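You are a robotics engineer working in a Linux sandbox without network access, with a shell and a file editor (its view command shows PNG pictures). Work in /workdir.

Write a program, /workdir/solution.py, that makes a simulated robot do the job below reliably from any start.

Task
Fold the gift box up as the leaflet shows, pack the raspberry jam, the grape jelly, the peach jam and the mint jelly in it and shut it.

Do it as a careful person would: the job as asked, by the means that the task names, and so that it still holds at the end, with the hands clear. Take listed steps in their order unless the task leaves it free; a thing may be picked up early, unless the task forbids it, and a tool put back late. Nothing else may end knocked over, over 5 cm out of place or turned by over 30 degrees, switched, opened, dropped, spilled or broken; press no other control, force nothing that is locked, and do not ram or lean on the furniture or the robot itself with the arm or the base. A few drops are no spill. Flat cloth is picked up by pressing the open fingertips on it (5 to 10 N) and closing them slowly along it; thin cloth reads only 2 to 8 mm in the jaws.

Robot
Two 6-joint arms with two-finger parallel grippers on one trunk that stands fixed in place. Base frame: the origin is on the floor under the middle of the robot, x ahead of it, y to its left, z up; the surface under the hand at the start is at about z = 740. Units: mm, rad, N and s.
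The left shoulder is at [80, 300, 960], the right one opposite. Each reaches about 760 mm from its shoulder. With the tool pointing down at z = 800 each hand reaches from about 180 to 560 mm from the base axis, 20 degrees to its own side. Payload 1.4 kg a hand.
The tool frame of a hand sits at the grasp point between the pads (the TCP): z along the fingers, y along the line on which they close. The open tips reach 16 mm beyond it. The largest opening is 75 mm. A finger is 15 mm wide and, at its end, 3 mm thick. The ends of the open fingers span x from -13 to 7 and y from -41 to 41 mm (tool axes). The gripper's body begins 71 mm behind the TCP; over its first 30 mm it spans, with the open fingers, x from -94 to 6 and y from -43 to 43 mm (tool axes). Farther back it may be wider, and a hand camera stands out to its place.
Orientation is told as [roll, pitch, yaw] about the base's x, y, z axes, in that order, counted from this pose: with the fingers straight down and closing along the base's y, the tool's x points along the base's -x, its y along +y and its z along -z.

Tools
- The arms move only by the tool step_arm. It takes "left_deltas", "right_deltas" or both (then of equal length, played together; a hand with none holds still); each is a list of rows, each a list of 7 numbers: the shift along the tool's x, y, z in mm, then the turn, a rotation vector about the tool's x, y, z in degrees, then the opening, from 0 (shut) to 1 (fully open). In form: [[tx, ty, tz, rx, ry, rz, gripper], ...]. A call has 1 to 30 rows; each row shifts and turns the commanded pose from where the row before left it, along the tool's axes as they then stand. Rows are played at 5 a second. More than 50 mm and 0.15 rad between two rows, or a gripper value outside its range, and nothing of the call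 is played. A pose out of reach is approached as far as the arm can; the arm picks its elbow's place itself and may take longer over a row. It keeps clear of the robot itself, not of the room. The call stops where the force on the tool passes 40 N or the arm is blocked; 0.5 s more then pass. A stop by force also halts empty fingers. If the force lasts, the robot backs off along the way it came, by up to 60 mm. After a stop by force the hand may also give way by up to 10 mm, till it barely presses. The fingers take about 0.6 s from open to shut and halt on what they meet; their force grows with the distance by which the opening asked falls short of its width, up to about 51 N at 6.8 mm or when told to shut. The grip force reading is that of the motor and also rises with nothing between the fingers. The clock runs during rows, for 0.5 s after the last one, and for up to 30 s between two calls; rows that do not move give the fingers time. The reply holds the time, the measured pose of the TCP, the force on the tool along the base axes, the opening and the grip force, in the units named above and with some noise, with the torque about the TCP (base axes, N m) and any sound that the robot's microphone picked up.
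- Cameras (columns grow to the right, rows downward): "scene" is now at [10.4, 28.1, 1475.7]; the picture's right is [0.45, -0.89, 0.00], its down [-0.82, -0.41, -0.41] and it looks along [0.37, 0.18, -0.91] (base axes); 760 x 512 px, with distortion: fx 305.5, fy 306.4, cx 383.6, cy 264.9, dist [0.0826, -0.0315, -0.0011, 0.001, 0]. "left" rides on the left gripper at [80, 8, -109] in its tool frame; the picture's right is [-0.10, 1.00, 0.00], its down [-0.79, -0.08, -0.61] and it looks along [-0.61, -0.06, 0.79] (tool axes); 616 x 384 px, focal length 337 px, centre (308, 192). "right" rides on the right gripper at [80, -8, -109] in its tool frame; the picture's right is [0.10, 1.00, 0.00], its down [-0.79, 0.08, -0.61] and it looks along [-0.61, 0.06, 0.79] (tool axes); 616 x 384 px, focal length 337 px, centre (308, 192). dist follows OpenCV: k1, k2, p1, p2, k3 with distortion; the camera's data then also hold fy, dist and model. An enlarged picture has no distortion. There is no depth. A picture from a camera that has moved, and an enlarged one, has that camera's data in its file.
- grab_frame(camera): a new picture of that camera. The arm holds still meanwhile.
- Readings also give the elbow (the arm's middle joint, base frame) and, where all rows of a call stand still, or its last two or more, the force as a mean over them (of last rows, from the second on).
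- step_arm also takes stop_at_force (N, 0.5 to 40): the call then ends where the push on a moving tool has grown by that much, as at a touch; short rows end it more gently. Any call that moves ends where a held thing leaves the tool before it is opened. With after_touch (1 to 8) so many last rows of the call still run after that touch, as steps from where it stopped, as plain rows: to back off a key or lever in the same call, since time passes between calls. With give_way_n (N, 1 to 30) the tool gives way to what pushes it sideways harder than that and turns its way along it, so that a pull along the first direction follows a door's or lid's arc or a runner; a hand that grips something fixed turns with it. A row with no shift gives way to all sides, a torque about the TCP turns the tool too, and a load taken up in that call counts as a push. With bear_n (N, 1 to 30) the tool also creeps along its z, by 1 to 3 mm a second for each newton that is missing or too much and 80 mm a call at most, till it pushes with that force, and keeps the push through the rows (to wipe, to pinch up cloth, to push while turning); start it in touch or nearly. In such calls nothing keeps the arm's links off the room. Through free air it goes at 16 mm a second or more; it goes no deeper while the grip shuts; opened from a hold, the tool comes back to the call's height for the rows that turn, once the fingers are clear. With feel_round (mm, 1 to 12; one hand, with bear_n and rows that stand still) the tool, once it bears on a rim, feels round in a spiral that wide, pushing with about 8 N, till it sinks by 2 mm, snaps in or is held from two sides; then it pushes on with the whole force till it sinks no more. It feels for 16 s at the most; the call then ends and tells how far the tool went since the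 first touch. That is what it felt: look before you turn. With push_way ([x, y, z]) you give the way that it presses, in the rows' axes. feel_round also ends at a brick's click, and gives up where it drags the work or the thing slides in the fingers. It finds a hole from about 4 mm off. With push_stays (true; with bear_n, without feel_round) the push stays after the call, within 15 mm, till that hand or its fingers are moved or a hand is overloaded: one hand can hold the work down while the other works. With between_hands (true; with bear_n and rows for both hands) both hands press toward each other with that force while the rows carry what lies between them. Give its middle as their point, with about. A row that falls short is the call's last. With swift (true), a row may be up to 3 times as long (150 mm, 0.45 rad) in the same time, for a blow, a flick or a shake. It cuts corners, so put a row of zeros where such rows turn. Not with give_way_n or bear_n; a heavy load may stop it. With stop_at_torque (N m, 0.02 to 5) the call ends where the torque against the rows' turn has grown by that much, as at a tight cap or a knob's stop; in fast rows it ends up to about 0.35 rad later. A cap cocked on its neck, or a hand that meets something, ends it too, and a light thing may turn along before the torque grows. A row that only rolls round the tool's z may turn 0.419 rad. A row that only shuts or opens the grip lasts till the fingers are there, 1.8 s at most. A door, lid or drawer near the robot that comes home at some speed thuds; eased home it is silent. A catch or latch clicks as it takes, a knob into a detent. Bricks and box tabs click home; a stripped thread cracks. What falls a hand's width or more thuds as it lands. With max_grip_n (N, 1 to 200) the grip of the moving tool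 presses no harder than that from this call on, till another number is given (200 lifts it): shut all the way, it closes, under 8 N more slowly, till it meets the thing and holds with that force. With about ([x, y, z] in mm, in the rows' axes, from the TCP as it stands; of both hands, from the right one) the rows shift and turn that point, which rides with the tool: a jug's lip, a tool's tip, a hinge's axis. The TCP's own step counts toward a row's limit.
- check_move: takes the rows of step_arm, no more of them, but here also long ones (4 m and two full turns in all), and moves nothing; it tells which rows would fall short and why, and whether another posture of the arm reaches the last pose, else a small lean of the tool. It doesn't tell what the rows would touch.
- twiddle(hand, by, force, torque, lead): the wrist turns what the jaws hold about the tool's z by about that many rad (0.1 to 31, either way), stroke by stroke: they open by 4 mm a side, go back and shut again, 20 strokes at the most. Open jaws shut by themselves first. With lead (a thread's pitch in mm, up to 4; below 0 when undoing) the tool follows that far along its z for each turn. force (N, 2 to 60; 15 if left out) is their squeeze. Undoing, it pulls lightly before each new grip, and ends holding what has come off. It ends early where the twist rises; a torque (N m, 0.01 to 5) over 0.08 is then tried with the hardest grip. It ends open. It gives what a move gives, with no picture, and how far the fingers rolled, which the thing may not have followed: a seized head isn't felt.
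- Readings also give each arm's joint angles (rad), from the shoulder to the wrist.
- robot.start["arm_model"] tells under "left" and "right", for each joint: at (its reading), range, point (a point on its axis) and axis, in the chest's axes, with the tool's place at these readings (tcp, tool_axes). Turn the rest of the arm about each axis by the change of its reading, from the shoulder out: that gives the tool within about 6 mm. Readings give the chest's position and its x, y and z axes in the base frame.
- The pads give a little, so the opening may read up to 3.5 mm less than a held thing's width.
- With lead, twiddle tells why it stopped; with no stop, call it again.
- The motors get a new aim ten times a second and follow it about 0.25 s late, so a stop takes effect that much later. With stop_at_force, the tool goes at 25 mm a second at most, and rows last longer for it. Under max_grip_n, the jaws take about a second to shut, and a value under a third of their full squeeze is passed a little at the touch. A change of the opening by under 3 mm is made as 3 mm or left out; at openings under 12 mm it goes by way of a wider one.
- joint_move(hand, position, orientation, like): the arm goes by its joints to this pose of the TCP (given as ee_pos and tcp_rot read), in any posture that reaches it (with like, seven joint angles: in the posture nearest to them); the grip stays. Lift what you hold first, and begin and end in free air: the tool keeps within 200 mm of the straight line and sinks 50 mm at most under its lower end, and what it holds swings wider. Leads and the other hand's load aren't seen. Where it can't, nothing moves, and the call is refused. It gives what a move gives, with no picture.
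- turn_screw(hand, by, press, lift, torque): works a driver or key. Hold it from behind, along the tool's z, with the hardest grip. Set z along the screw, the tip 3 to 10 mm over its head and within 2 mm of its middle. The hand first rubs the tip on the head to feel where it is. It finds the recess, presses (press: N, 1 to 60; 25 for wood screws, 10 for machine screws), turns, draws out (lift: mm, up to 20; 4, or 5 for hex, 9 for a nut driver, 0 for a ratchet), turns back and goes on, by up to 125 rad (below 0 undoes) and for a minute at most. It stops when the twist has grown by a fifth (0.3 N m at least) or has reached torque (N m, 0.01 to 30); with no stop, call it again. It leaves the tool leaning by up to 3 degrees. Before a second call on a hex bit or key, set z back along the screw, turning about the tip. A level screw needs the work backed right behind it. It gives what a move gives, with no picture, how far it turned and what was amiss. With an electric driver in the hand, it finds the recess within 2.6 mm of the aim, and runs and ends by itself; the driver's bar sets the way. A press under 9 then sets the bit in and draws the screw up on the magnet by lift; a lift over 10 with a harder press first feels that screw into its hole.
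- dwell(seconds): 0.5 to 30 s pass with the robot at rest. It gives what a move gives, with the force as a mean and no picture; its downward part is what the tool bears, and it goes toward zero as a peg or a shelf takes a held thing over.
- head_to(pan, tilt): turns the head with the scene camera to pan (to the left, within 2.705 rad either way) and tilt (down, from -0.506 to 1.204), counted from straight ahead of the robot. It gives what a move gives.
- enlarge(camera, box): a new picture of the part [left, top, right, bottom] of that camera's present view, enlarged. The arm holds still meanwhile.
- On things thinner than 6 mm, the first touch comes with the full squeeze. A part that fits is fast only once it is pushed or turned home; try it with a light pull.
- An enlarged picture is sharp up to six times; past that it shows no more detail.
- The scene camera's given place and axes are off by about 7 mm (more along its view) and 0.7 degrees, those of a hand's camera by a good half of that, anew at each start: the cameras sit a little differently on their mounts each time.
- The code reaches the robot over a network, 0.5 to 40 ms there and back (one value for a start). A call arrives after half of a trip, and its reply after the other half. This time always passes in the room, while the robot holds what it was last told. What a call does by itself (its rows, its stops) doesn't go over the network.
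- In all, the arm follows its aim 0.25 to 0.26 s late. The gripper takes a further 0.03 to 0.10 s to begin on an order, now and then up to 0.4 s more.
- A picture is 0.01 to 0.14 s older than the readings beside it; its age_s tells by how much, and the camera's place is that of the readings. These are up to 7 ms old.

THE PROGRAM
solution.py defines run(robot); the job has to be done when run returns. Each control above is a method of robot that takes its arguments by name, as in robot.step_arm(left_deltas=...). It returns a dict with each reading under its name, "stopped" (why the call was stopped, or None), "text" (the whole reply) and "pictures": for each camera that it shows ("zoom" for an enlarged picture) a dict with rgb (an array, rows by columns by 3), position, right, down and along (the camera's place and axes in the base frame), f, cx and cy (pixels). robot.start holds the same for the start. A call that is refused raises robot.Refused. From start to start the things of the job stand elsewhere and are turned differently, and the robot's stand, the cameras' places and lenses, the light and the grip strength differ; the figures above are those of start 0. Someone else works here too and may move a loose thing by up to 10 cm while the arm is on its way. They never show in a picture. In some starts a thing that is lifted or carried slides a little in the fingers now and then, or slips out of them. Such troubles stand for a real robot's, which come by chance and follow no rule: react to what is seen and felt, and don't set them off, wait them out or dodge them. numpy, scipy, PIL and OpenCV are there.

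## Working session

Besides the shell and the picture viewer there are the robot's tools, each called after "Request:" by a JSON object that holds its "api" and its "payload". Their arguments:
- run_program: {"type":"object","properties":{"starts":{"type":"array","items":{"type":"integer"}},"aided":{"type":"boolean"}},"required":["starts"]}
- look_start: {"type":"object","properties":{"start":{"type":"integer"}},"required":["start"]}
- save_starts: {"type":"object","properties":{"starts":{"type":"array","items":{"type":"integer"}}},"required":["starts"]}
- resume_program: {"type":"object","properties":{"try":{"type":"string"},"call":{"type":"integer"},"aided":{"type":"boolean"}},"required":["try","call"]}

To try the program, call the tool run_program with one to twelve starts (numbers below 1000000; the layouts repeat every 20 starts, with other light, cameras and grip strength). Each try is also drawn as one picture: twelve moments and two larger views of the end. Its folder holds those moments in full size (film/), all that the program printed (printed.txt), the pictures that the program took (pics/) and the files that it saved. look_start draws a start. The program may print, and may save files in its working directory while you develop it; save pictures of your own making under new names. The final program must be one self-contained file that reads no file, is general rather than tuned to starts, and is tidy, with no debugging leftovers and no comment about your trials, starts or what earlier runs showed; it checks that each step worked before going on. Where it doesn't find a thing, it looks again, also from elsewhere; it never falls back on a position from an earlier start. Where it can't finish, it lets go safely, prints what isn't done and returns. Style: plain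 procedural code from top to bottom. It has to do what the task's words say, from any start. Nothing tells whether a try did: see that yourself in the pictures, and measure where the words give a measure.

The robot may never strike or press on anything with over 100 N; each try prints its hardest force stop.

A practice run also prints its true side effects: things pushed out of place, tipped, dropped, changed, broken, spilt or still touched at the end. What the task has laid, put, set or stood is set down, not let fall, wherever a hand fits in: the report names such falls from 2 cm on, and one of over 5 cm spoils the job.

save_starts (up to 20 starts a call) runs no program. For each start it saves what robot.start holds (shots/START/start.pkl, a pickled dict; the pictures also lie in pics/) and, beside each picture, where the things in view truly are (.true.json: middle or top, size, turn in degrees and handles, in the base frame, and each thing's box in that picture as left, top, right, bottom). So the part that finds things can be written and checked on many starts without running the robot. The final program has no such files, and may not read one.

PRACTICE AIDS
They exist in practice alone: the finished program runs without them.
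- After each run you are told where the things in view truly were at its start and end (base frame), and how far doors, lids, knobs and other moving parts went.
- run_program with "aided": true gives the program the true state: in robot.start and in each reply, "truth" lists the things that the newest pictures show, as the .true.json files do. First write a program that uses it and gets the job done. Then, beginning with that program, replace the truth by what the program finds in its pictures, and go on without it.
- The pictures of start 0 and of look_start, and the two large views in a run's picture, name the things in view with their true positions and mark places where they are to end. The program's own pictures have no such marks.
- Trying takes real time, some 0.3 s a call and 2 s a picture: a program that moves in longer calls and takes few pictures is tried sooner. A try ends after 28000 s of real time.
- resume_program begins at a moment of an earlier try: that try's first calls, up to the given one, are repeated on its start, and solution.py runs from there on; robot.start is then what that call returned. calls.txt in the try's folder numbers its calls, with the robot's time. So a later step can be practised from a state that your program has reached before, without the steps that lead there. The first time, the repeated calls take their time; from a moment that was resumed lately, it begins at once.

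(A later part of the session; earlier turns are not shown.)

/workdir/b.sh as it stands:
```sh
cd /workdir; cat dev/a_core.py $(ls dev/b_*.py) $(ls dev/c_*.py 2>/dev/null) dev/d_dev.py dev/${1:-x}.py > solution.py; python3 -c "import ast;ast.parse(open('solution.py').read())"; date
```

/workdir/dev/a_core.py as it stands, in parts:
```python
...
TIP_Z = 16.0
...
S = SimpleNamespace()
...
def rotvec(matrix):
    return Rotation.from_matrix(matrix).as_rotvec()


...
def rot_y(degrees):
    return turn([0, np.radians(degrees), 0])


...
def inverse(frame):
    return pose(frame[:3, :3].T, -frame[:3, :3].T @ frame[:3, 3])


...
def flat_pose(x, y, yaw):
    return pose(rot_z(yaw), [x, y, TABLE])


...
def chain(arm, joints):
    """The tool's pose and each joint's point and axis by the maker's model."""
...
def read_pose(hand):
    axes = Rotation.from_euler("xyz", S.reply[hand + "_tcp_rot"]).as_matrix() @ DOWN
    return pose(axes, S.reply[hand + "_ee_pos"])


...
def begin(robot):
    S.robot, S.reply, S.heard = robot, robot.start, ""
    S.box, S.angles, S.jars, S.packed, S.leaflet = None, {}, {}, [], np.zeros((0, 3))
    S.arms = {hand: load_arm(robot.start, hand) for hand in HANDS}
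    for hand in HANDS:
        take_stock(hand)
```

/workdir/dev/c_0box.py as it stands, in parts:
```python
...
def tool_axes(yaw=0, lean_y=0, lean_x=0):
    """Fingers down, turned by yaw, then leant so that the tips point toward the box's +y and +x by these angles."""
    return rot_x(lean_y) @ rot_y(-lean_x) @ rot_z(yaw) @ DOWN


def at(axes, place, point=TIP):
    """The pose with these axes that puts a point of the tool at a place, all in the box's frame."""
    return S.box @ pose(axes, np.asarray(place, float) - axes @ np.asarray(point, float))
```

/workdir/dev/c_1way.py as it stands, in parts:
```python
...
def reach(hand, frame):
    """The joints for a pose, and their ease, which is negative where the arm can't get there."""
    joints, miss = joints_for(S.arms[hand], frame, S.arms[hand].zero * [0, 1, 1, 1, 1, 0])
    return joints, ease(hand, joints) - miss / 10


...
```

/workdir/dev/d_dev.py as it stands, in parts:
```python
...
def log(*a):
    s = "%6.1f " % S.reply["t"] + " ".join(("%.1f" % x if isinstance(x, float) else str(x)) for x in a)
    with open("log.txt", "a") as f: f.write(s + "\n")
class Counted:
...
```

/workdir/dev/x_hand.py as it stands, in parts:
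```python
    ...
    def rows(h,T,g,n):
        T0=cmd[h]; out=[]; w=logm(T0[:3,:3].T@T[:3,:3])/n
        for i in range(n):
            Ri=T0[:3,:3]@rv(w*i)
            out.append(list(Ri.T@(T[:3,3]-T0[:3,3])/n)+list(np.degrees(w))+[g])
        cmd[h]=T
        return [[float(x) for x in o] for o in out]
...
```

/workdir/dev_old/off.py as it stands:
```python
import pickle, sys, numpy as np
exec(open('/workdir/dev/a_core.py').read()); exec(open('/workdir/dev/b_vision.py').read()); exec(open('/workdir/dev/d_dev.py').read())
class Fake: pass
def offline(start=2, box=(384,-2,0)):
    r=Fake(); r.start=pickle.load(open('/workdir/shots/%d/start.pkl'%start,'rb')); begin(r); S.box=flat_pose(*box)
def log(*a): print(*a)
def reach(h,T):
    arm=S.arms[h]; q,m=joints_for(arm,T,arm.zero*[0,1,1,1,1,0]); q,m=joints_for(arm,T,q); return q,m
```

```bash
cd /workdir; cat dev/c_2jars.py; cat l.sh k.sh f.sh; ls runs | tail -12
```

```text
# ---------------------------------------------------------------- handling the jars

PACK_LEAN = 40
JAR_SQUEEZE = 25
# For each jar in turn: where along the box it is lowered in, and where it is then set down.
SLOTS = [(58, 75), (8, 27), (-40, -18), (-71, -68)]
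# What the blank and the hands need of the table (x from, x to, y from, y to) round the flat and the standing box.
FLAT_ROOM = [(-170, 285, -215, 215), (-85, 135, -305, 320), (125, 315, -305, 0)]
STANDING_ROOM = [(-200, 188, -300, 300), (-200, 116, -435, 435)]


def jar_grip(place, yaw, lean):
    """The pose that holds a jar standing at a place of the table."""
    axes = tool_axes(0, 0, lean)
    return flat_pose(place[0], place[1], yaw) @ pose(axes, [lean / 10, 0, 29] - axes @ TIP)


def best_grips(hand, name, places, leans):
    """Poses of one yaw and lean that hold the jar at each of these places, with the most ease and room."""
    jars = S.jars
    S.jars = {each: place for each, place in jars.items() if each != name}
    things = cKDTree(obstacles())
    S.jars = jars

    def merit(grip):
        joints, margin = reach(hand, grip)
        middles, radii = arm_balls(hand, grip, FULL_GAP, joints)
        room = (things.query(middles)[0] - radii).min()
        return min(margin, reach(hand, raised(grip, 60))[1], room / 60, 0.4) - 0.001 * abs(yaw_of(grip @ pose(DOWN)))

    return max(([jar_grip(place, yaw, lean) for place in places] for yaw in range(-90, 91, 15) for lean in leans),
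               key=lambda grips: min(merit(grip) for grip in grips))


def sight_jar(hand, name):
    """Check a jar's place with the hand's camera. Returns how far it stands from where it was thought to be."""
    before = S.jars[name]
    seen = spot_lids(hand_picture(hand), before, 150)
    log("sight", name[0], v3(before), v3(seen[name]) if name in seen else None)
    if name not in seen:
        raise Trouble("the " + name + " isn't where it was")
    S.jars[name] = seen[name]
    return np.subtract(seen[name], before)


def pick_jar(hand, name, leans, goal=None):
    """Go to a jar, keeping it in sight, and take hold of it. Returns the grip."""
    for _ in range(4):
        grip = best_grips(hand, name, [S.jars[name]] + ([goal] if goal else []), leans)[0]
        fly({hand: raised(backed(grip, 30), 40)}, FULL_GAP)
        shift = sight_jar(hand, name)
        if np.linalg.norm(shift) > 15:
            continue
        grip = pose(place=[*shift, 0]) @ grip
        go(hand, to(raised(backed(grip, 15), 18), pace=15))
        shift = sight_jar(hand, name)
        if np.linalg.norm(shift) < 6:
            break
        go(hand, raised(grip, 60))
    else:
        raise Trouble("the " + name + " doesn't stay in place")
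    grip = pose(place=[*shift, 0]) @ grip
    go(hand, to(raised(grip, -2), pace=10))
    go(hand, to(gap=0), max_grip_n=JAR_SQUEEZE)
    st(hand, "jar")
    if not 36 < gap_now(hand) < 47:
        raise Trouble("the " + name + " isn't in the hand")
    del S.jars[name]
    S.arms[hand].load = name
    return grip


def release_jar(hand, gap):
    if gap_now(hand) < 30:
        raise Trouble("the " + S.arms[hand].load + " slipped out of the hand")
    S.arms[hand].load = None
    go(hand, to(gap=gap), to(), max_grip_n=200)


def in_the_way(places, flat_goal):
    """Which of these places the blank or the hands will need."""
    points = np.c_[places, np.full(len(places), TABLE)]
    needed = np.zeros(len(points), bool)
    for frame, zones in ((flat_goal, FLAT_ROOM), (STANDING_POSE, STANDING_ROOM)):
        x, y, _ = carry(inverse(frame), points).T
        for x0, x1, y0, y1 in zones:
            needed |= (x0 < x) & (x < x1) & (y0 < y) & (y < y1)
    blank = np.vstack([panel.grid for panel in PANELS.values()])
    swept = np.vstack([carry(between(S.box, flat_goal, share), blank) for share in np.linspace(0, 1, 12)])
    return needed | (cKDTree(swept).query(points)[0] < JAR_WIDTH / 2 + 14)


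def free_place(hand, name, flat_goal):
    """The nearest place of bare table where this jar is out of the way, and whether it can go there at table height."""
    start = np.array(S.jars[name])
    others = np.array([place for each, place in S.jars.items() if each != name] + [(0, 0)])
    places = np.array([(x, SIDE[hand] * y) for x in range(300, 621, 10) for y in range(220, 521, 10)], float)
    rings = np.c_[places, np.full(len(places), TABLE)][:, None] + np.vstack([circle(20, 8), circle(42, 16)])
    bare = sample(redness(S.wide), project(S.wide, S.wide["at"], rings)) < -0.04
    usable = (bare | (np.linalg.norm(rings[..., :2] - start, axis=2) < 65)).all(1)
    for shift in circle(12, 6):
        usable &= ~in_the_way(places + shift[:2], flat_goal)
    usable &= cKDTree(others).query(places)[0] > 90
    usable &= cKDTree(np.vstack([S.leaflet, [0, 0, 0]])[:, :2]).query(places)[0] > 80
    ways = start + np.linspace(0.15, 1, 18)[:, None, None] * (places - start)
    clear = cKDTree(others).query(ways)[0].min(0) > 62
    costs = np.linalg.norm(places - start, axis=1) + 150 * ~clear + 0.6 * np.abs(places[:, 0] - 500)
    if not usable.any():
        raise Trouble("there is no room to stand the " + name + " aside")
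    best = np.where(usable, costs, np.inf).argmin()
    return tuple(places[best]), clear[best]


def jars_in_the_way(flat_goal):
    names = sorted(S.jars, key=lambda name: -np.hypot(S.jars[name][0] - 300, S.jars[name][1]))
    return [name for name in names if in_the_way([S.jars[name]], flat_goal)[0]]


def stand_aside(name, flat_goal):
    hand = "left" if S.jars[name][1] > 0 else "right"
    goal, clear = free_place(hand, name, flat_goal)
    log("aside", name[0], v3(S.jars[name]), v3(goal), clear)
    place, grip = S.jars[name], pick_jar(hand, name, (0, 20, 40), goal)
    middle = carry(grip, TIP)
    there = pose(place=[*(goal - middle[:2]), 0]) @ grip
    height = 10 if clear and np.linalg.norm(middle[:2] - place) < 20 else 58
    go(hand, to(raised(grip, height), pace=15), to(raised(there, height), pace=20), to(raised(there, 6), pace=15),
       to(raised(there, -2), pace=4))
    release_jar(hand, FULL_GAP)
    S.jars[name] = goal
    go(hand, to(raised(there, 30), pace=12), raised(there, 70))


def pack_jar(name):
    lower, y = SLOTS[len(S.packed)]
    hand = "left" if S.jars[name][1] > 0 else "right"
    axes = tool_axes(0, 0, PACK_LEAN)
    grip = pick_jar(hand, name, [PACK_LEAN])
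    go(hand, to(raised(grip, 60), pace=20))
    fly({hand: at(axes, (-30, lower, 112))})
    go(hand, at(axes, (-6, lower, 108)), at(axes, (6, lower, 76)), to(at(axes, (12, lower, 37)), pace=12))
    go(hand, to(at(axes, (12, y, 36)), pace=8), to(at(axes, (12, y, 30)), pace=4))
    st(hand, "set")
    release_jar(hand, 47)
    go(hand, to(at(axes, (6, y, 60)), pace=12), at(axes, (-20, y, 100)))


def see_packed():
    """Note which jars stand in the box."""
    picture = scene_picture(carry(S.box, [[x, y, 45] for x in (-70, 70) for y in (-150, 150)]))
    seen = spot_lids(picture, S.box[:2, 3], 150, TABLE + CARD + JAR_HEIGHT)
    inside = {name: carry(inverse(S.box), [*place, TABLE]) for name, place in seen.items()}
    log("packed", {name[0]: v3(place[:2]) for name, place in inside.items()})
    S.packed = [name for name, (x, y, _) in inside.items() if abs(x) < 30 and abs(y) < 100]
cd /workdir; d=$(ls -d runs/* | tail -1); date +%T; echo $d; cut -c1-${1:-230} $d/log.txt; tail -n 5 $d/printed.txt; tail -1 $d/calls.txt
# key lines of the newest N runs
cd /workdir; date +%T
for d in $(ls -d runs/* | tail -${1:-1}); do echo "## $d $(tail -n 2 $d/printed.txt | cut -c1-160 | tr '\n' '|')"; grep -E "${2:-=====|LOOK|TROUBLE|STOP|ENDED|clicked|packed|tight|MISS}" $d/log.txt | grep -v "left the tool" | cut -c1-${3:-150} | sed 's/  */ /g'; done
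# f.sh run t0 t1 [width] : a stretch of a run's log
grep -v SAVED /workdir/runs/$1/log.txt | awk -v a=$2 -v b=$3 '$1>=a && $1<=b' | cut -c1-${4:-130} | sed 's/  */ /g; s/stopped in row//; s/: the held thing left.*/ slip/'
045_start11
045_start12
045_start13
045_start2
046_start13
047_start11
047_start12
047_start14
047_start16
047_start18
047_start2
048_start14
```

```bash
cd /workdir; ls runs/047_start2 runs/047_start2/film; ls runs/047_start2/pics | tail; sh f.sh 047_start2 700 2000 170 | tail -90
```

```text
runs/047_start2:
bend_the_left_wing0.pkl
bend_the_left_wing1.pkl
bend_the_left_wing2.pkl
bend_the_right_wing0.pkl
bend_the_tuck_flap0.pkl
cal.pkl
calls.txt
film
film.png
lock_the_left_side_wall0.pkl
lock_the_right_side_wall0.pkl
log.txt
look_0146.pkl
look_0183.pkl
look_0189.pkl
look_0223.pkl
look_0237.pkl
look_0271.pkl
look_0299.pkl
look_0305.pkl
look_0335.pkl
look_0341.pkl
look_0355.pkl
look_0371.pkl
look_0388.pkl
look_0405.pkl
look_0423.pkl
look_0448.pkl
look_0469.pkl
look_0491.pkl
look_0497.pkl
look_0518.pkl
look_0536.pkl
look_0563.pkl
look_0572.pkl
look_0591.pkl
pack_the_grape_jelly0.pkl
pack_the_mint_jelly0.pkl
pack_the_peach_jam0.pkl
pack_the_raspberry_jam0.pkl
pics
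printed.txt
raise_the_back_wall0.pkl
raise_the_front_wall0.pkl
set_the_back_wall_upright0.pkl
shut_the_lid0.pkl
shut_the_lid1.pkl
shut_the_lid2.pkl
slide_the_blank_into_reach0.pkl
slide_the_box_into_reach0.pkl
solution.py
stand_the_jars_aside0.pkl
turn_the_left_ears_in0.pkl
turn_the_left_ears_in1.pkl
turn_the_right_ears_in0.pkl

runs/047_start2/film:
00_0s.png
01_32s.png
02_69s.png
03_100s.png
04_139s.png
05_194s.png
06_301s.png
07_419s.png
08_516s.png
09_609s.png
10_753s.png
11_857s.png
590_zoom.json
590_zoom.png
615_zoom.json
615_zoom.png
624_zoom.json
624_zoom.png
628_zoom.json
628_zoom.png
644_zoom.json
644_zoom.png
 708.4 grip r -44,-29,16 e 3,-1,0 F 0,0,2 g2 
 714.9 LOOK 398,-5,0 true 397,-8,0 front=90 back=89 LT=83(94) LI=97(86) RT=83(92) RI=97(87)
 714.9 ===== bend the right wing 0
 722.2 tuck held l 43,20,187 e -1,0,-2 F 2,-1,14 g2 LW=95 
 726.3 wing TRUTH ([397.0, -8.0, 741.0], -90.0, 0) RW=2
 727.3 f r 43,-153,109 e -4,-1,0 F 3,0,0 g75 RW=8 
 728.3 f r 25,-149,109 e -6,2,0 F 4,-1,0 g75 RW=34 
 729.2 f r 1,-134,108 e 4,3,1 F 2,-1,0 g75 RW=71 
 730.2 f r -3,-110,109 e 3,0,0 F 2,-1,-1 g75 RW=101 
 731.1 f r 2,-92,109 e 2,-1,0 F -1,-2,1 g59 RW=124 
 732.3 f r 6,-88,109 e 0,-1,0 F 1,0,0 g38 RW=131 
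 733.5 f r 12,-81,109 e 1,0,0 F -1,-1,-1 g30 RW=144 
 734.8 f r 20,-77,108 e 0,1,1 F 1,-1,0 g24 RW=154 
 735.6 f r 25,-74,110 e -1,0,-1 F 1,-1,0 g20 RW=161 
 746.7 LOOK 398,-5,0 true 397,-8,0 front=90 back=90 LT=83(94) RW=94(93) RT=83(92) RI=97(87)
 746.7 ===== bend the tuck flap 0
 756.3 tuck held l 43,-56,187 e -1,1,-3 F 0,0,16 g2 RW=93 
 756.3 tuck TRUTH ([397.0, -8.0, 741.0], -90.0, 0) 
 757.7 rot l 20,-55,184 e 2,0,-3 F -2,1,13 g2 back=90 lid=6 tuck=16 
 758.9 rot l 10,-56,177 e 1,1,-3 F -4,3,11 g2 tuck=38 
 760.0 rot l 3,-56,167 e 1,1,-3 F -2,0,9 g2 tuck=57 
 761.1 rot l -3,-56,158 e 2,1,-2 F -2,-2,8 g2 tuck=71 
 762.4 on l -3,-54,154 e 2,-1,1 F -3,-1,7 g14 
 763.4 on l -3,-54,149 e 2,-1,-1 F -1,-2,6 g18 lid=8 tuck=80 
 764.8 on l -4,-54,139 e 2,-1,2 F 0,-2,7 g26 tuck=100 
 766.3 on l -5,-49,118 e 5,-6,16 F -2,-1,3 g31 lid=4 tuck=124 
 767.7 on l -5,-47,105 e 7,-8,23 F -1,-1,4 g37 tuck=135 
 777.1 LOOK 402,-6,1 true 400,-9,1 front=89 back=90 tuck=73 LT=83(94) RT=83(92) RI=97(87)
 777.1 ===== shut the lid 0
 784.4 lid TRUTH ([400.0, -9.0, 741.0], -89.0, 0) lid=-0 tuck=77
 785.3 f l -7,10,155 e -2,0,1 F 1,-1,2 g75 tuck=84 
 786.2 f l -9,11,141 e 2,-1,-3 F 0,1,3 g75 lid=2 tuck=100 
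 787.5 f l -4,11,126 e 3,-1,1 F 0,0,2 g52 tuck=118 
 788.7 f l 4,10,125 e -1,0,0 F 1,1,2 g35 tuck=125 
 789.9 f l 1,9,122 e -4,1,-1 F 0,1,3 g33 lid=6 tuck=128 
 790.6 f l -2,9,121 e -4,1,-2 F 1,1,4 g33 back=91 lid=7 
 791.4 f l -4,7,117 e -6,3,-3 F 1,0,5 g33 lid=11 
 792.6 STOP  1 (left hand) slip
 793.4 f l -9,8,111 e -7,2,-3 F 0,3,6 g32 lid=16 tuck=132 
 794.1 f l -13,5,106 e -8,5,-6 F 2,1,8 g32 lid=24 
 795.3 STOP  1 (left hand) slip
 796.0 f l -19,5,99 e -5,5,-5 F 0,1,8 g30 lid=34 tuck=130 
 796.7 f l -26,5,90 e -1,5,-2 F 0,0,8 g30 lid=46 tuck=127 
 797.5 f l -28,5,84 e 0,5,-3 F 0,-1,7 g30 lid=53 tuck=125 
 798.2 f l -28,6,79 e -1,4,-4 F 1,-1,6 g30 lid=57 
 799.1 home l -14,8,88 e 2,2,2 F 1,-1,4 g30 lid=67 tuck=111 
 800.0 home l -19,10,79 e 5,0,6 F 0,-1,4 g29 lid=79 tuck=100 
 801.0 home l -21,11,72 e 5,-1,7 F 1,-1,4 g33 lid=86 tuck=94 
 802.4 home l -22,11,67 e 6,-1,6 F 1,-1,8 g38 lid=92 tuck=88 
 803.1 home l -21,11,65 e 5,-1,2 F 1,2,21 g38 
 811.3 LOOK 397,-5,1 true 397,-9,1 front=89 lid=100 tuck=90 LT=83(94) LI=97(86) RT=83(92) RI=97(87) back=90
 811.3 ===== shut the lid 1
 820.5 home l -19,11,67 e 3,-1,6 F 1,-1,5 g38 
 821.8 home l -19,11,67 e 2,-1,1 F 1,0,16 g40 
 830.0 LOOK 396,-5,1 true 397,-9,1 front=90 lid=45 tuck=38 LT=83(94) LI=97(86) RT=83(92) RI=97(87) back=90
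 830.0 ===== shut the lid 2
 836.9 lid TRUTH ([397.0, -9.0, 741.0], -89.0, 0) 
 838.3 f l -56,8,99 e -1,2,-1 F 0,0,0 g75 
 839.2 f l -45,12,83 e 1,-2,2 F -1,1,-1 g75 
 839.9 f l -30,9,82 e -2,1,0 F 0,0,1 g55 
 841.1 f l -24,8,91 e -1,2,0 F 1,0,0 g31 
 841.9 f l -27,10,89 e 1,0,-1 F 2,-1,-1 g31 
 842.6 f l -27,9,82 e -1,1,-1 F 0,0,1 g31 
 843.3 f l -30,11,77 e 0,-1,-1 F 1,1,0 g31 
 844.2 home l -30,23,74 e 19,-13,16 F 1,0,-1 g31 
 845.2 home l -33,26,71 e 20,-16,13 F -1,1,0 g31 
 846.3 home l -34,25,67 e 19,-15,12 F -2,1,0 g34 
 847.7 home l -32,22,66 e 16,-12,7 F 0,1,9 g37 
 849.0 home l -33,22,66 e 16,-12,2 F 0,2,20 g40 
 857.2 LOOK 396,-5,1 true 397,-9,1 front=90 lid=45 tuck=38 LT=83(94) LI=97(86) RT=83(92) RI=97(87) back=90
```

View /workdir/runs/047_start2/pics/590_zoom.png

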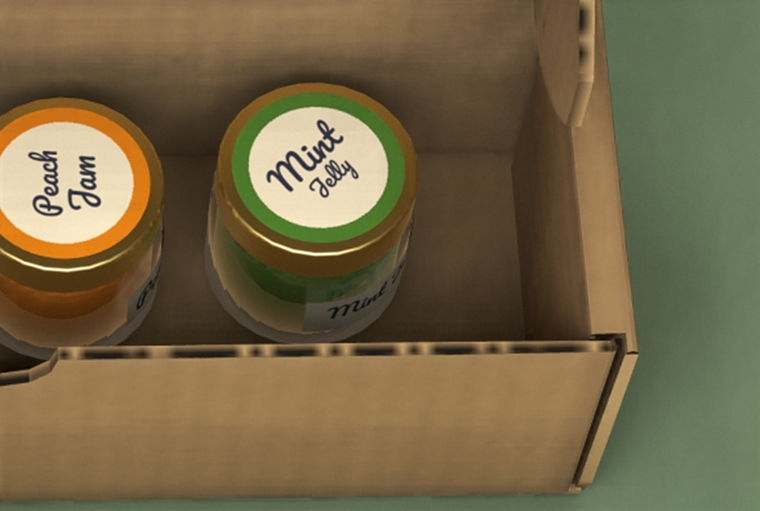

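```bash
cd /workdir; cat runs/047_start2/printed.txt | tail -30; ls runs/047_start2/pics | tail -30 | tr '\n' ' '; cat dev/mont.py dev/showims.py dev/looktest.py
```

```text
Stopped: couldn't shut the lid
Not done: shut the lid
495_zoom.json 495_zoom.png 502_zoom.json 502_zoom.png 517_zoom.json 517_zoom.png 524_zoom.json 524_zoom.png 540_zoom.json 540_zoom.png 547_zoom.json 547_zoom.png 553_zoom.json 553_zoom.png 568_zoom.json 568_zoom.png 573_zoom.json 573_zoom.png 587_zoom.json 587_zoom.png 590_zoom.json 590_zoom.png 615_zoom.json 615_zoom.png 624_zoom.json 624_zoom.png 628_zoom.json 628_zoom.png 644_zoom.json 644_zoom.png import sys,glob
from PIL import Image,ImageDraw
def mont(files,cols=2,w=760,out='/tmp/a.png'):
    ims=[Image.open(f).convert('RGB') for f in files]; h=max(int(i.height*w/i.width) for i in ims)
    W=Image.new('RGB',(w*cols,h*((len(ims)+cols-1)//cols)))
    for i,x in enumerate(ims):
        x=x.resize((w,int(x.height*w/x.width)),Image.LANCZOS); ImageDraw.Draw(x).text((3,3),files[i].split('/')[-1],fill=(255,255,0)); W.paste(x,((i%cols)*w,(i//cols)*h))
    W.save(out)
if __name__=='__main__':
    mont(sys.argv[3:],int(sys.argv[1]),int(sys.argv[2]))
import pickle,sys
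from PIL import Image
ims=pickle.load(open('/tmp/ims.pkl','rb')); cols=int(sys.argv[1]); w=int(sys.argv[2]); sel=[ims[int(a)] for a in sys.argv[3:]] or ims
sel=[i.resize((w,int(i.height*w/i.width)),Image.LANCZOS) for i in sel]
rows=[sel[k:k+cols] for k in range(0,len(sel),cols)]; H=sum(max(i.height for i in r) for r in rows)
W=Image.new('RGB',(w*cols,H)); y=0
for r in rows:
    for k,i in enumerate(r): W.paste(i,(k*w,y))
    y+=max(i.height for i in r)
W.save('/tmp/a.png')
import sys
exec(open('/workdir/dev/off.py').read())
def overlay(picture,box,angles,sc=2):
    im=Image.fromarray(picture['rgb']); im=im.resize((im.width*sc,im.height*sc),Image.BICUBIC); D=ImageDraw.Draw(im); F=panel_frames(angles)
    allp=[]
    for n,p in PANELS.items():
        px=project(picture,picture['at'],carry(box@F[n],np.c_[p.outline,np.full(len(p.outline),1.5)]))*sc
        D.polygon([tuple(x) for x in px],outline='cyan'); allp.append(px)
    a=np.vstack(allp); return im.crop((*(a.min(0)-15).astype(int),*(a.max(0)+15).astype(int)))
if __name__=='__main__':
  ims=[]
  for f in sys.argv[1:]:
    d=pickle.load(open(f,'rb')); t=time.time(); S.box,g=d['guess']
    if 'look00' in f or f==sys.argv[1]: A={}; pg={}
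    S.angles={**A,**{k:v for k,v in g.items() if pg.get(k)!=v or k in d['names']}}; pg=d['angles']
    box,A=fit_box(d['picture'],d['names']); e=inverse(d['box'])@box
    print(f[-20:-4],'%.1fs'%(time.time()-t),'d %.1f %.1f %.1f'%(e[0,3],e[1,3],yaw_of(e)),' '.join('%s=%.0f%s'%(abbr(k),v,'(%.0f)'%d['seen'][k] if k in d['seen'] else '') for k,v in A.items() if v))
    ims.append(overlay(d['picture'],box,A))
  pickle.dump(ims,open('/tmp/ims.pkl','wb'))
```

```bash
cd /workdir; python3 dev/mont.py 2 760 runs/047_start2/pics/615_zoom.png runs/047_start2/pics/587_zoom.png runs/047_start2/film/11_857s.png runs/047_start2/pics/644_zoom.png
```

```text
(no output)
```

View /tmp/a.png

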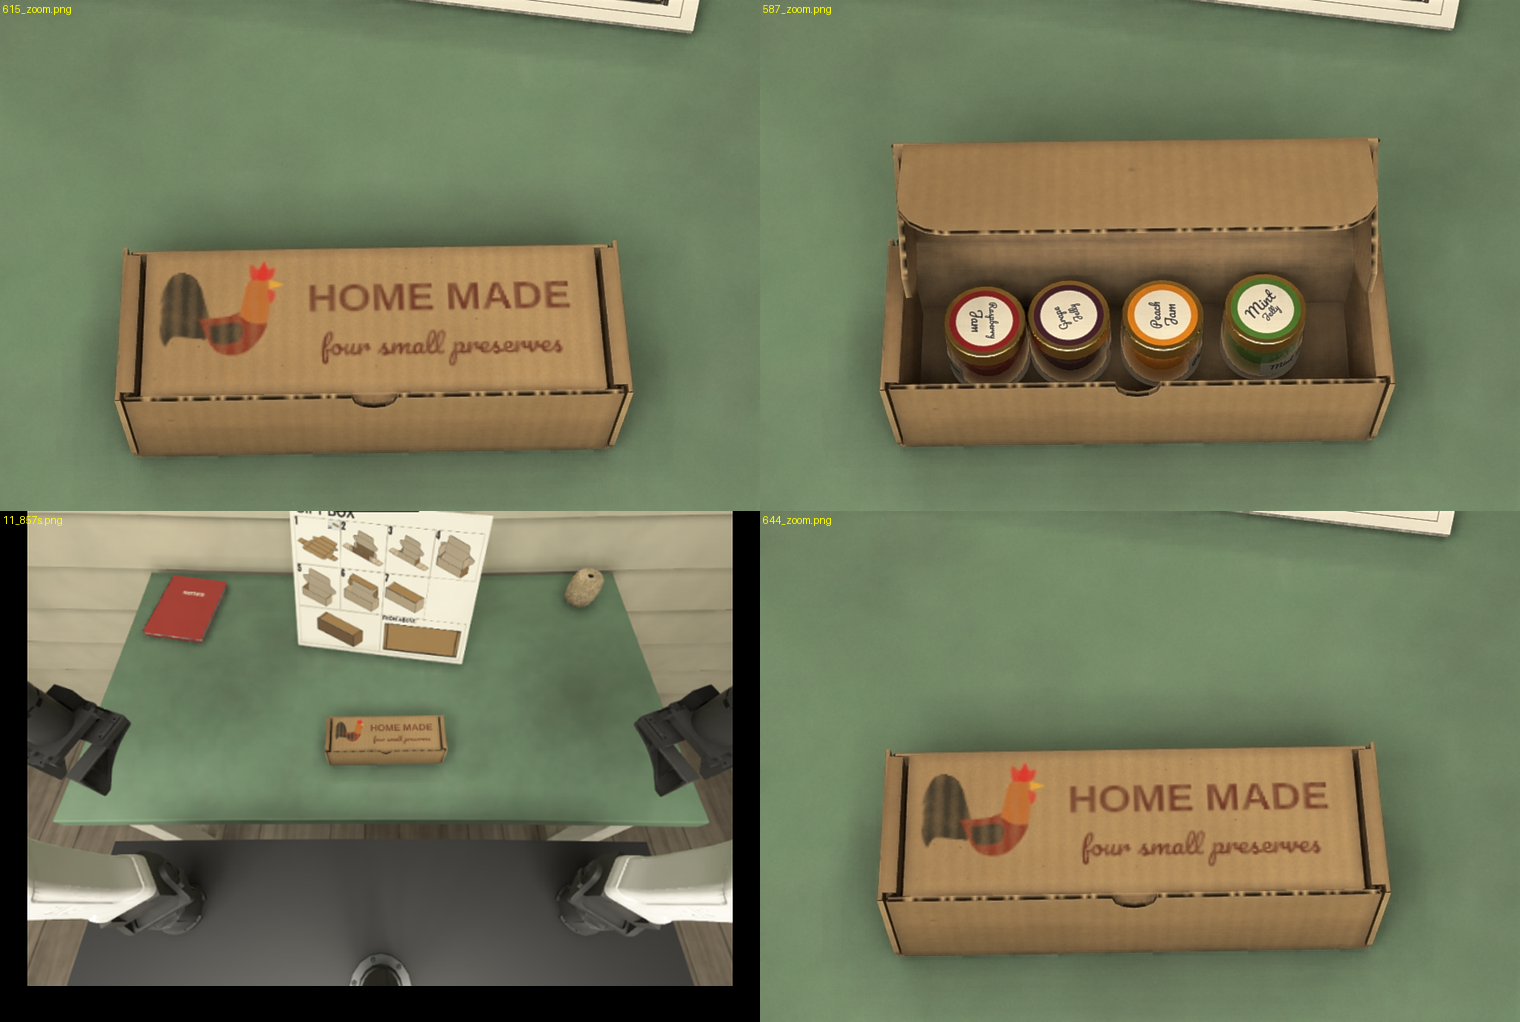

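```bash
cd /workdir; cat > dev/x.py <<'EOF'
def run(robot):
    begin(Counted(robot)); S.box = flat_pose(0, 0, 0)
    hand = "left"; arm = S.arms[hand]
    def rows_for(frames):
        cur = read_pose(hand); rows = []
        for f in frames:
            s = inverse(cur) @ f; rows.append([*map(float, s[:3, 3]), *map(float, np.degrees(rotvec(s[:3, :3]))), 1.0]); cur = f
        return rows
    first = True
    for yaw in (-90, 0):
      for tilt, lean, y, z in [(-2, 10, 108, 3), (-2, 0, 108, 3), (-2, 20, 108, 3), (-2, 30, 108, 3), (-2, 10, 108, 60), (10, 10, 108, 3), (-10, 10, 108, 3), (-2, 10, 60, 3), (-2, 10, 160, 3), (-2,10,220,3), (-2, 10, 0, 3), (-2, 30, 0, 3)]:
        axes = rot_y(tilt) @ tool_axes(yaw, -lean)
        xs = np.arange(420, 180, -9.0)
        frames = [at(axes, (x, y, z), (0, 0, TIP_Z)) for x in xs]
        r = robot.check_move(left_deltas=rows_for(frames))
        text = r["text"]
        if first: log(text); first = False
        m = re.findall(r"rows? (\d+)", text)
        k = int(m[0]) - 1 if m else None
        j = reach(hand, frames[k if k is not None else -1])[0]
        log(yaw, tilt, lean, y, z, "x", xs[k] if k is not None else None, j.round(2).tolist(), chain(arm, j)[1][3:5].round().tolist(), "body" in text, text[:100].replace("\n", " "))
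EOF
sh b.sh
```

```text
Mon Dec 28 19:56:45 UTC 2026
```

Request:
{"api": "run_program", "payload": {"starts": [14], "aided": true}}

```text
start 14: the program ran to its end; ended at 0 s after 24 calls; force stops 0; side effects: none; picture: runs/049_start14/film.png
truly, at the start (base frame, mm): gift box middle [249.0, 4.0, 741.0], turned -90.0 degrees; raspberry jam middle [377.0, 286.0, 761.0], turned -110.0 degrees; gift box inside top [253.0, 4.0, 743.0], turned -90.0 degrees; grape jelly middle [468.0, 369.0, 761.0], turned -137.0 degrees; peach jam middle [262.0, -307.0, 761.0], turned 82.0 degrees; mint jelly middle [375.0, -251.0, 761.0], turned 91.0 degrees; gift box right back ear middle [320.0, -134.0, 741.0], turned to 0.0 degrees (shut 90.0, open 0.0); gift box right outer wall middle [248.0, -152.0, 741.0], turned to -0.0 degrees (shut 90.0, open 0.0); gift box right lid wing middle [393.0, -131.0, 741.0], turned to 0.0 degrees (shut 90.0, open 0.0); gift box right wall top middle [248.0, -188.0, 741.0], turned to -0.0 degrees (shut 90.0, open 0.0); gift box back wall middle [323.0, 4.0, 741.0], turned to -0.0 degrees (shut 90.0, open 0.0); gift box right inner wall middle [248.0, -223.0, 741.0], turned to -0.0 degrees (shut 90.0, open 0.0); gift box lid middle [395.0, 3.0, 741.0], turned to -0.0 degrees (shut 90.0, open 0.0); gift box right front ear middle [176.0, -133.0, 741.0], turned to -0.0 degrees (shut 90.0, open 0.0); gift box left back ear middle [321.0, 141.0, 741.0], turned to 0.0 degrees (shut 90.0, open 0.0); gift box left outer wall middle [249.0, 160.0, 741.0], turned to -0.0 degrees (shut 90.0, open 0.0)
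truly, at the end (base frame, mm): gift box middle [249.0, 4.0, 741.0], turned -90.0 degrees; raspberry jam middle [377.0, 286.0, 761.0], turned -110.0 degrees; gift box inside top [253.0, 4.0, 743.0], turned -90.0 degrees; grape jelly middle [468.0, 369.0, 761.0], turned -137.0 degrees; peach jam middle [262.0, -307.0, 761.0], turned 82.0 degrees; mint jelly middle [375.0, -251.0, 761.0], turned 91.0 degrees; gift box right back ear middle [320.0, -134.0, 741.0], turned to 0.0 degrees (shut 90.0, open 0.0); gift box right outer wall middle [248.0, -152.0, 741.0], turned to -0.0 degrees (shut 90.0, open 0.0); gift box right lid wing middle [393.0, -131.0, 741.0], turned to 0.0 degrees (shut 90.0, open 0.0); gift box right wall top middle [248.0, -188.0, 741.0], turned to -0.0 degrees (shut 90.0, open 0.0); gift box back wall middle [323.0, 4.0, 741.0], turned to -0.0 degrees (shut 90.0, open 0.0); gift box right inner wall middle [248.0, -223.0, 741.0], turned to -0.0 degrees (shut 90.0, open 0.0); gift box lid middle [395.0, 3.0, 741.0], turned to -0.0 degrees (shut 90.0, open 0.0); gift box right front ear middle [176.0, -133.0, 741.0], turned to -0.0 degrees (shut 90.0, open 0.0); gift box left back ear middle [321.0, 141.0, 741.0], turned to 0.0 degrees (shut 90.0, open 0.0); gift box left outer wall middle [249.0, 160.0, 741.0], turned to -0.0 degrees (shut 90.0, open 0.0)
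truly, parts that move: gift box right back ear turns from 90 (shut) to 0 (open) degrees: 0 at the start, 0 to 0 on the way, 0 at the end; gift box right outer wall turns from 90 (shut) to 0 (open) degrees: -0 at the start, -0 to -0 on the way, -0 at the end; gift box right lid wing turns from 90 (shut) to 0 (open) degrees: 0 at the start, 0 to 0 on the way, 0 at the end; gift box right wall top turns from 90 (shut) to 0 (open) degrees: -0 at the start, -0 to -0 on the way, -0 at the end; gift box back wall turns from 90 (shut) to 0 (open) degrees: -0 at the start, -0 to -0 on the way, -0 at the end; gift box right inner wall turns from 90 (shut) to 0 (open) degrees: -0 at the start, -0 to -0 on the way, -0 at the end; gift box lid turns from 90 (shut) to 0 (open) degrees: -0 at the start, -0 to -0 on the way, -0 at the end; gift box right front ear turns from 90 (shut) to 0 (open) degrees: -0 at the start, -0 to -0 on the way, -0 at the end
```

```bash
cd /workdir; sh l.sh 260 | cut -c1-260 | head -50
```

```text
19:57:25
runs/049_start14
   0.0 left hand would fall short: row 23, 24, 25, 26, 27 (row 23: the arm would meet the robot's body; short by 9.0 mm and 0.0 rad; no clear posture reaches the last pose from here)
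   0.0 -90 -2 10 108 3 x 222.0 [0.92, 0.31, 2.46, 0.2, 1.49, -0.65] [[209.0, 105.0, 1005.0], [240.0, 64.0, 939.0]] True left hand would fall short: row 23, 24, 25, 26, 27 (row 23: the arm would meet the robot's body; sho
   0.0 -90 -2 0 108 3 x 222.0 [0.99, 0.42, 2.3, 0.39, 1.6, -0.58] [[215.0, 64.0, 1001.0], [239.0, 29.0, 929.0]] True left hand would fall short: row 23, 24, 25, 26, 27 (row 23: the arm would meet the robot's body; sho
   0.0 -90 -2 20 108 3 x 222.0 [0.83, 0.23, 2.6, 0.01, 1.36, -0.71] [[202.0, 143.0, 1002.0], [242.0, 99.0, 943.0]] True left hand would fall short: row 23, 24, 25, 26, 27 (row 23: the arm would meet the robot's body; sho
   0.0 -90 -2 30 108 3 x 222.0 [0.73, 0.19, 2.73, -0.19, 1.21, -0.78] [[196.0, 179.0, 993.0], [245.0, 135.0, 940.0]] True left hand would fall short: row 23, 24, 25, 26, 27 (row 23: the arm would meet the robot's body; sho
   0.0 -90 -2 10 108 60 x 222.0 [0.92, 0.11, 2.38, 0.47, 1.49, -0.65] [[209.0, 105.0, 1063.0], [240.0, 64.0, 997.0]] True left hand would fall short: row 23, 24, 25, 26, 27 (row 23: the arm would meet the robot's body; sho
   0.0 -90 10 10 108 3 x 204.0 [0.86, 0.38, 2.36, 0.37, 1.32, -0.7] [[236.0, 96.0, 1003.0], [264.0, 65.0, 931.0]] True left hand would fall short: row 25, 26, 27 (row 25: the arm would meet the robot's body; short by 11
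   0.0 -90 -10 10 108 3 x 240.0 [0.94, 0.3, 2.51, 0.08, 1.61, -0.65] [[198.0, 110.0, 1001.0], [231.0, 63.0, 940.0]] True left hand would fall short: row 21, 22, 23, 24, 25, 26, 27 (row 21: the arm would meet the robot's b
   0.0 -90 -2 10 60 3 x 222.0 [1.02, 0.41, 2.29, 0.26, 1.51, -0.55] [[210.0, 58.0, 1006.0], [237.0, 13.0, 940.0]] True left hand would fall short: row 23, 24, 25, 26, 27 (row 23: the arm would meet the robot's body; sho
   0.0 -90 -2 10 160 3 x 222.0 [0.77, 0.2, 2.62, 0.16, 1.47, -0.79] [[209.0, 155.0, 1005.0], [245.0, 120.0, 938.0]] True left hand would fall short: row 23, 24, 25, 26, 27 (row 23: the arm would meet the robot's body; sho
   0.0 -90 -2 10 220 3 x 222.0 [0.53, 0.1, 2.76, 0.16, 1.44, -1.03] [[209.0, 212.0, 1005.0], [251.0, 187.0, 937.0]] True left hand would fall short: row 23, 24, 25, 26, 27 (row 23: the arm would meet the robot's body; sho
   0.0 -90 -2 10 0 3 x 420.0 [0.72, 0.94, 1.31, 0.73, 1.46, -0.84] [[406.0, -5.0, 1009.0], [444.0, -39.0, 943.0]] False left hand would fall short: row 1, 2, 3, 4, 5, 6, 7, 8, 9, 10, 11, 12, 13, 14, 15, 16, 17, 18, 19, 2
   0.0 -90 -2 30 0 3 x 222.0 [1.01, 0.4, 2.41, -0.16, 1.33, -0.51] [[199.0, 80.0, 991.0], [236.0, 21.0, 944.0]] True left hand would fall short: row 23, 24, 25, 26, 27 (row 23: the arm would meet the robot's body; sho
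   0.0 0 -2 10 108 3 x 249.0 [0.62, 0.39, 2.36, 0.24, 1.45, 0.62] [[280.0, 144.0, 1000.0], [321.0, 116.0, 932.0]] True left hand would fall short: row 20, 21, 22, 23, 24, 25, 26, 27 (row 20: the arm would meet the robot
   0.0 0 -2 0 108 3 x None [0.86, 0.34, 2.43, 0.34, 1.6, 0.86] [[223.0, 108.0, 1003.0], [251.0, 76.0, 930.0]] False every row is in reach
   0.0 0 -2 20 108 3 x 258.0 [0.5, 0.39, 2.43, 0.1, 1.28, 0.53] [[284.0, 177.0, 990.0], [332.0, 151.0, 927.0]] True left hand would fall short: row 19, 20, 21, 22, 23, 24, 25, 26, 27 (row 19: the arm would meet the r
   0.0 0 -2 30 108 3 x 258.0 [0.4, 0.42, 2.5, -0.04, 1.1, 0.45] [[281.0, 206.0, 976.0], [334.0, 183.0, 915.0]] True left hand would fall short: row 19, 20, 21, 22, 23, 24, 25, 26, 27 (row 19: the arm would meet the r
   0.0 0 -2 10 108 60 x None [0.77, 0.04, 2.5, 0.44, 1.47, 0.78] [[217.0, 146.0, 1056.0], [253.0, 111.0, 990.0]] False every row is in reach
   0.0 0 10 10 108 3 x None [0.67, 0.41, 2.41, 0.33, 1.32, 0.69] [[263.0, 138.0, 988.0], [293.0, 114.0, 913.0]] False every row is in reach
   0.0 0 -10 10 108 3 x 276.0 [0.61, 0.37, 2.39, 0.12, 1.53, 0.6] [[275.0, 149.0, 1002.0], [321.0, 116.0, 940.0]] True left hand would fall short: row 17, 18, 19, 20, 21, 22, 23, 24, 25, 26, 27 (row 17: the arm would me
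   0.0 0 -2 10 60 3 x 249.0 [0.74, 0.47, 2.23, 0.28, 1.47, 0.75] [[280.0, 98.0, 1000.0], [317.0, 64.0, 933.0]] True left hand would fall short: row 20, 21, 22, 23, 24, 25, 26, 27 (row 20: the arm would meet the robot
   0.0 0 -2 10 160 3 x 249.0 [0.45, 0.33, 2.47, 0.22, 1.43, 0.45] [[281.0, 194.0, 999.0], [324.0, 174.0, 931.0]] True left hand would fall short: row 20, 21, 22, 23, 24, 25, 26, 27 (row 20: the arm would meet the robot
   0.0 0 -2 10 220 3 x 249.0 [0.21, 0.28, 2.54, 0.24, 1.41, 0.21] [[283.0, 252.0, 999.0], [327.0, 243.0, 929.0]] True left hand would fall short: row 20, 21, 22, 23, 24, 25, 26, 27 (row 20: the arm would meet the robot
   0.0 0 -2 10 0 3 x 249.0 [0.87, 0.58, 2.03, 0.36, 1.48, 0.87] [[280.0, 39.0, 1000.0], [313.0, 0.0, 934.0]] True left hand would fall short: row 20, 21, 22, 23, 24, 25, 26, 27 (row 20: the arm would meet the robot
   0.0 0 -2 30 0 3 x 258.0 [0.72, 0.54, 2.28, -0.09, 1.21, 0.79] [[277.0, 109.0, 973.0], [326.0, 65.0, 921.0]] True left hand would fall short: row 19, 20, 21, 22, 23, 24, 25, 26, 27 (row 19: the arm would meet the r
24 0.3 s check_move
```

```bash
cd /workdir; cat dev/off.py | head -75; ls shots | head -30; cat shots/14/pics/000_scene.true.json | python3 -c "
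import json,sys
d=json.load(sys.stdin)
for x in (d if isinstance(d,list) else d['things']): 
    if 'gift' not in x['name']: print(x)
"
```

```text
import pickle, sys, glob, numpy as np
for f in ['/workdir/dev/a_core.py']+sorted(glob.glob('/workdir/dev/b_*.py'))+sorted(glob.glob('/workdir/dev/c_*.py'))+['/workdir/dev/d_dev.py']: exec(open(f).read())
from PIL import Image, ImageDraw
class Fake: Refused=Exception
def offline(start=2, box=(350,0,0)):
    r=Fake(); r.start=pickle.load(open('/workdir/shots/%d/start.pkl'%start,'rb')); begin(r); S.box=flat_pose(*box); S.angles={}
def log(*a): print(*a)
def reach2(h,T):
    arm=S.arms[h]; q,m=joints_for(arm,T,arm.zero*[0,1,1,1,1,0]); q,m=joints_for(arm,T,q); return q,m
def _box(x0,x1,y0,y1,z0,z1,d=5):
    g=np.stack(np.meshgrid(*[np.linspace(a,b,max(2,int(abs(b-a)/d)+1)) for a,b in((x0,x1),(y0,y1),(z0,z1))],indexing='ij'),-1)
    m=np.zeros(g.shape[:3],bool); m[[0,-1]]=m[:,[0,-1]]=m[:,:,[0,-1]]=True; return g[m]
def _finger():
    P=[]
    for z in np.arange(16,-63,-2.0):
        x0=np.interp(-z,[-16,5,32,52,62],[-6,-21,-47,-90,-90]); t=np.interp(-z,[-16,10,52,62],[2.8,6,21,21])
        for x in np.linspace(x0,6,max(3,int((6-x0)/3))): P+= [(x,0,z),(x,t,z)]
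    return np.array(P)
FING=_finger()
def hand_parts(h,gap):
    cyl=np.array([(-44+29*np.cos(a),29*np.sin(a),z) for a in np.arange(0,6.28,.2) for z in np.arange(-83,-141,-6)])
    return {'f+':FING+[0,gap/2,0],'f-':FING*[1,-1,1]-[0,gap/2,0],'body':np.vstack([_box(-94,6,-43,43,-83,-62),cyl,_box(-80,-8,-36,36,-205,-140,8)]),
            'cam':np.vstack([_box(66,94,8*SIDE[h]-14,8*SIDE[h]+14,-134,-106),_box(-15,70,-5+4*SIDE[h],5+4*SIDE[h],-132,-120)])}
def panel_dist(name,frame,pts):
    p=carry(inverse(frame),pts); o=PANELS[name].outline; a=o; b=np.roll(o,-1,0); d=b-a
    w=p[:,None,:2]-a; t=np.clip((w*d).sum(2)/(d*d).sum(1),0,1); e=np.linalg.norm(w-t[...,None]*d,axis=2).min(1)
    cross=((a[:,1]>p[:,1:2])!=(b[:,1]>p[:,1:2]))&(p[:,:1]<a[:,0]+(p[:,1:2]-a[:,1])*d[:,0]/np.where(d[:,1]==0,1e-9,d[:,1]))
    e=np.where(cross.sum(1)%2==1,-e,e); z=np.abs(p[:,2]-1.5)-1.5
    return np.where((e<0)&(z<0),np.maximum(e,z),np.hypot(np.maximum(e,0),np.maximum(z,0)))
def _cyl(p,a,t0,t1,r):
    u=unit(np.cross(a,[.3,.5,.8])); v=np.cross(a,u)
    return np.array([p+a*t+rr*(u*np.cos(f)+v*np.sin(f)) for t in np.linspace(t0,t1,max(3,int((t1-t0)/10))) for f in np.arange(0,6.28,.3) for rr in ((r,r/2,0) if t in (t0,t1) else (r,))])
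def arm_parts(h,T):
    q,m=reach2(h,T); tool,p,a=chain(S.arms[h],q); I=inverse(tool)
    d=np.linalg.norm(p[2]-p[3])
    return {'wrist':carry(I,np.vstack([_cyl(p[4],a[4],-68,34,32),_cyl(p[3],a[3],-35,35,36)])),'fore':carry(I,_cyl(p[3],(p[2]-p[3])/d,0,d,35))}
def all_parts(h,T,gap):
    P=hand_parts(h,gap); P['body']=P['body'][P['body'][:,2]>-141]; return {**P,**arm_parts(h,T)}
def clear(h,T,gap,angles,lim=8,tag='',base=np.eye(4),other=None):
    F=panel_frames(angles); B=inverse(S.box)@T; out=[]
    for k,P in all_parts(h,T,gap).items():
        p=carry(B,P)
        if p[:,2].min()<lim: out.append('%s/table %.0f'%(k,p[:,2].min()))
        for n in PANELS:
            d=panel_dist(n,base@F[n],p)
            if d.min()<lim: out.append('%s/%s %.0f%s'%(k,abbr(n),d.min(),'' if k[:2] not in ('f+','f-') else '@z%.0f'%P[d.argmin(),2]))
    if other is not None:
        o=np.vstack([carry(other[1],P) for P in all_parts(*other).values()]); m=np.vstack([carry(T,P) for P in all_parts(h,T,gap).values()])
        out.append('hands %.0f'%(cKDTree(o).query(m)[0].min()))
    q,m=reach2(h,T); arm=S.arms[h]; mar=np.minimum(q-arm.limits[:,0],arm.limits[:,1]-q); w=chain(arm,q)[1][3]
    print(tag,h[0],('MISS %.0f '%m if m>1 else '')+'j%d %.2f'%(mar.argmin(),mar.min()),'q2 %.2f'%q[2],'w',w.round(0),'|',', '.join(out))
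def draw(items,angles,out='/tmp/a.png',sc=1.5):
    """items: [(hand,T,gap)]; three views"""
    F=panel_frames(angles); W=Image.new('RGB',(1500,900),'white'); D=ImageDraw.Draw(W)
    views=[lambda p:(450-p[...,1]*sc,330-p[...,2]*sc),lambda p:(1180+p[...,0]*sc,330-p[...,2]*sc),lambda p:(450-p[...,1]*sc,700-p[...,0]*sc)]
    for v in views:
        for i,(h,T,g) in enumerate(items):
            for P in hand_parts(h,g).values():
                u,w=v(carry(inverse(S.box)@T,P)); D.point(list(zip(u,w)),fill=['blue','red','green','purple'][i%4])
        for n,p in PANELS.items():
            u,w=v(carry(F[n],np.c_[p.outline,np.full(len(p.outline),1.5)])); D.polygon(list(zip(u,w)),outline='brown')
    W.save(out)
def pushed(h,T,gap,A,name,lo=0,hi=181):
    """angle to which the hand drives this crease (scan from above)"""
    B=inverse(S.box)@T; P=carry(B,np.vstack([v for k,v in hand_parts(h,gap).items() if k in ('f+','f-')]))
    names=[n for n in PANELS if n==name or PANELS[n].parent==name and 'ear' not in n or name=='back' and n=='tuck' or name.endswith('outer') and n==name.replace('outer','inner')]
    for a in np.arange(hi,lo,-2):
        F=panel_frames({**A,name:a})
        if min(panel_dist(n,F[n],P).min() for n in names)<0.3: return a+1
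    return lo
import json,time
def loadpic(f):
    p=json.load(open(f[:-4]+'.json')); p['rgb']=np.array(Image.open(f).convert('RGB')); p['at']=told_pose(p); return p
0
1
10
11
12
13
14
15
16
17
18
19
2
3
4
5
6
7
8
9
{'name': 'raspberry jam', 'centre': [377.0, 286.0, 761.0], 'size': [43.0, 43.0, 42.0], 'yaw': -110.0, 'tilt': 0, 'foot_top_z': [740.0, 782.0], 'box': [215, 282, 242, 308]}
{'name': 'grape jelly', 'centre': [468.0, 369.0, 761.0], 'size': [43.0, 43.0, 42.0], 'yaw': -137.0, 'tilt': 0, 'foot_top_z': [740.0, 782.0], 'box': [181, 247, 205, 272]}
{'name': 'peach jam', 'centre': [262.0, -307.0, 761.0], 'size': [43.0, 43.0, 42.0], 'yaw': 82.0, 'tilt': 0, 'foot_top_z': [740.0, 782.0], 'box': [505, 312, 532, 338]}
{'name': 'mint jelly', 'centre': [375.0, -251.0, 761.0], 'size': [43.0, 43.0, 42.0], 'yaw': 91.0, 'tilt': 0, 'foot_top_z': [740.0, 782.0], 'box': [467, 265, 491, 290]}
```

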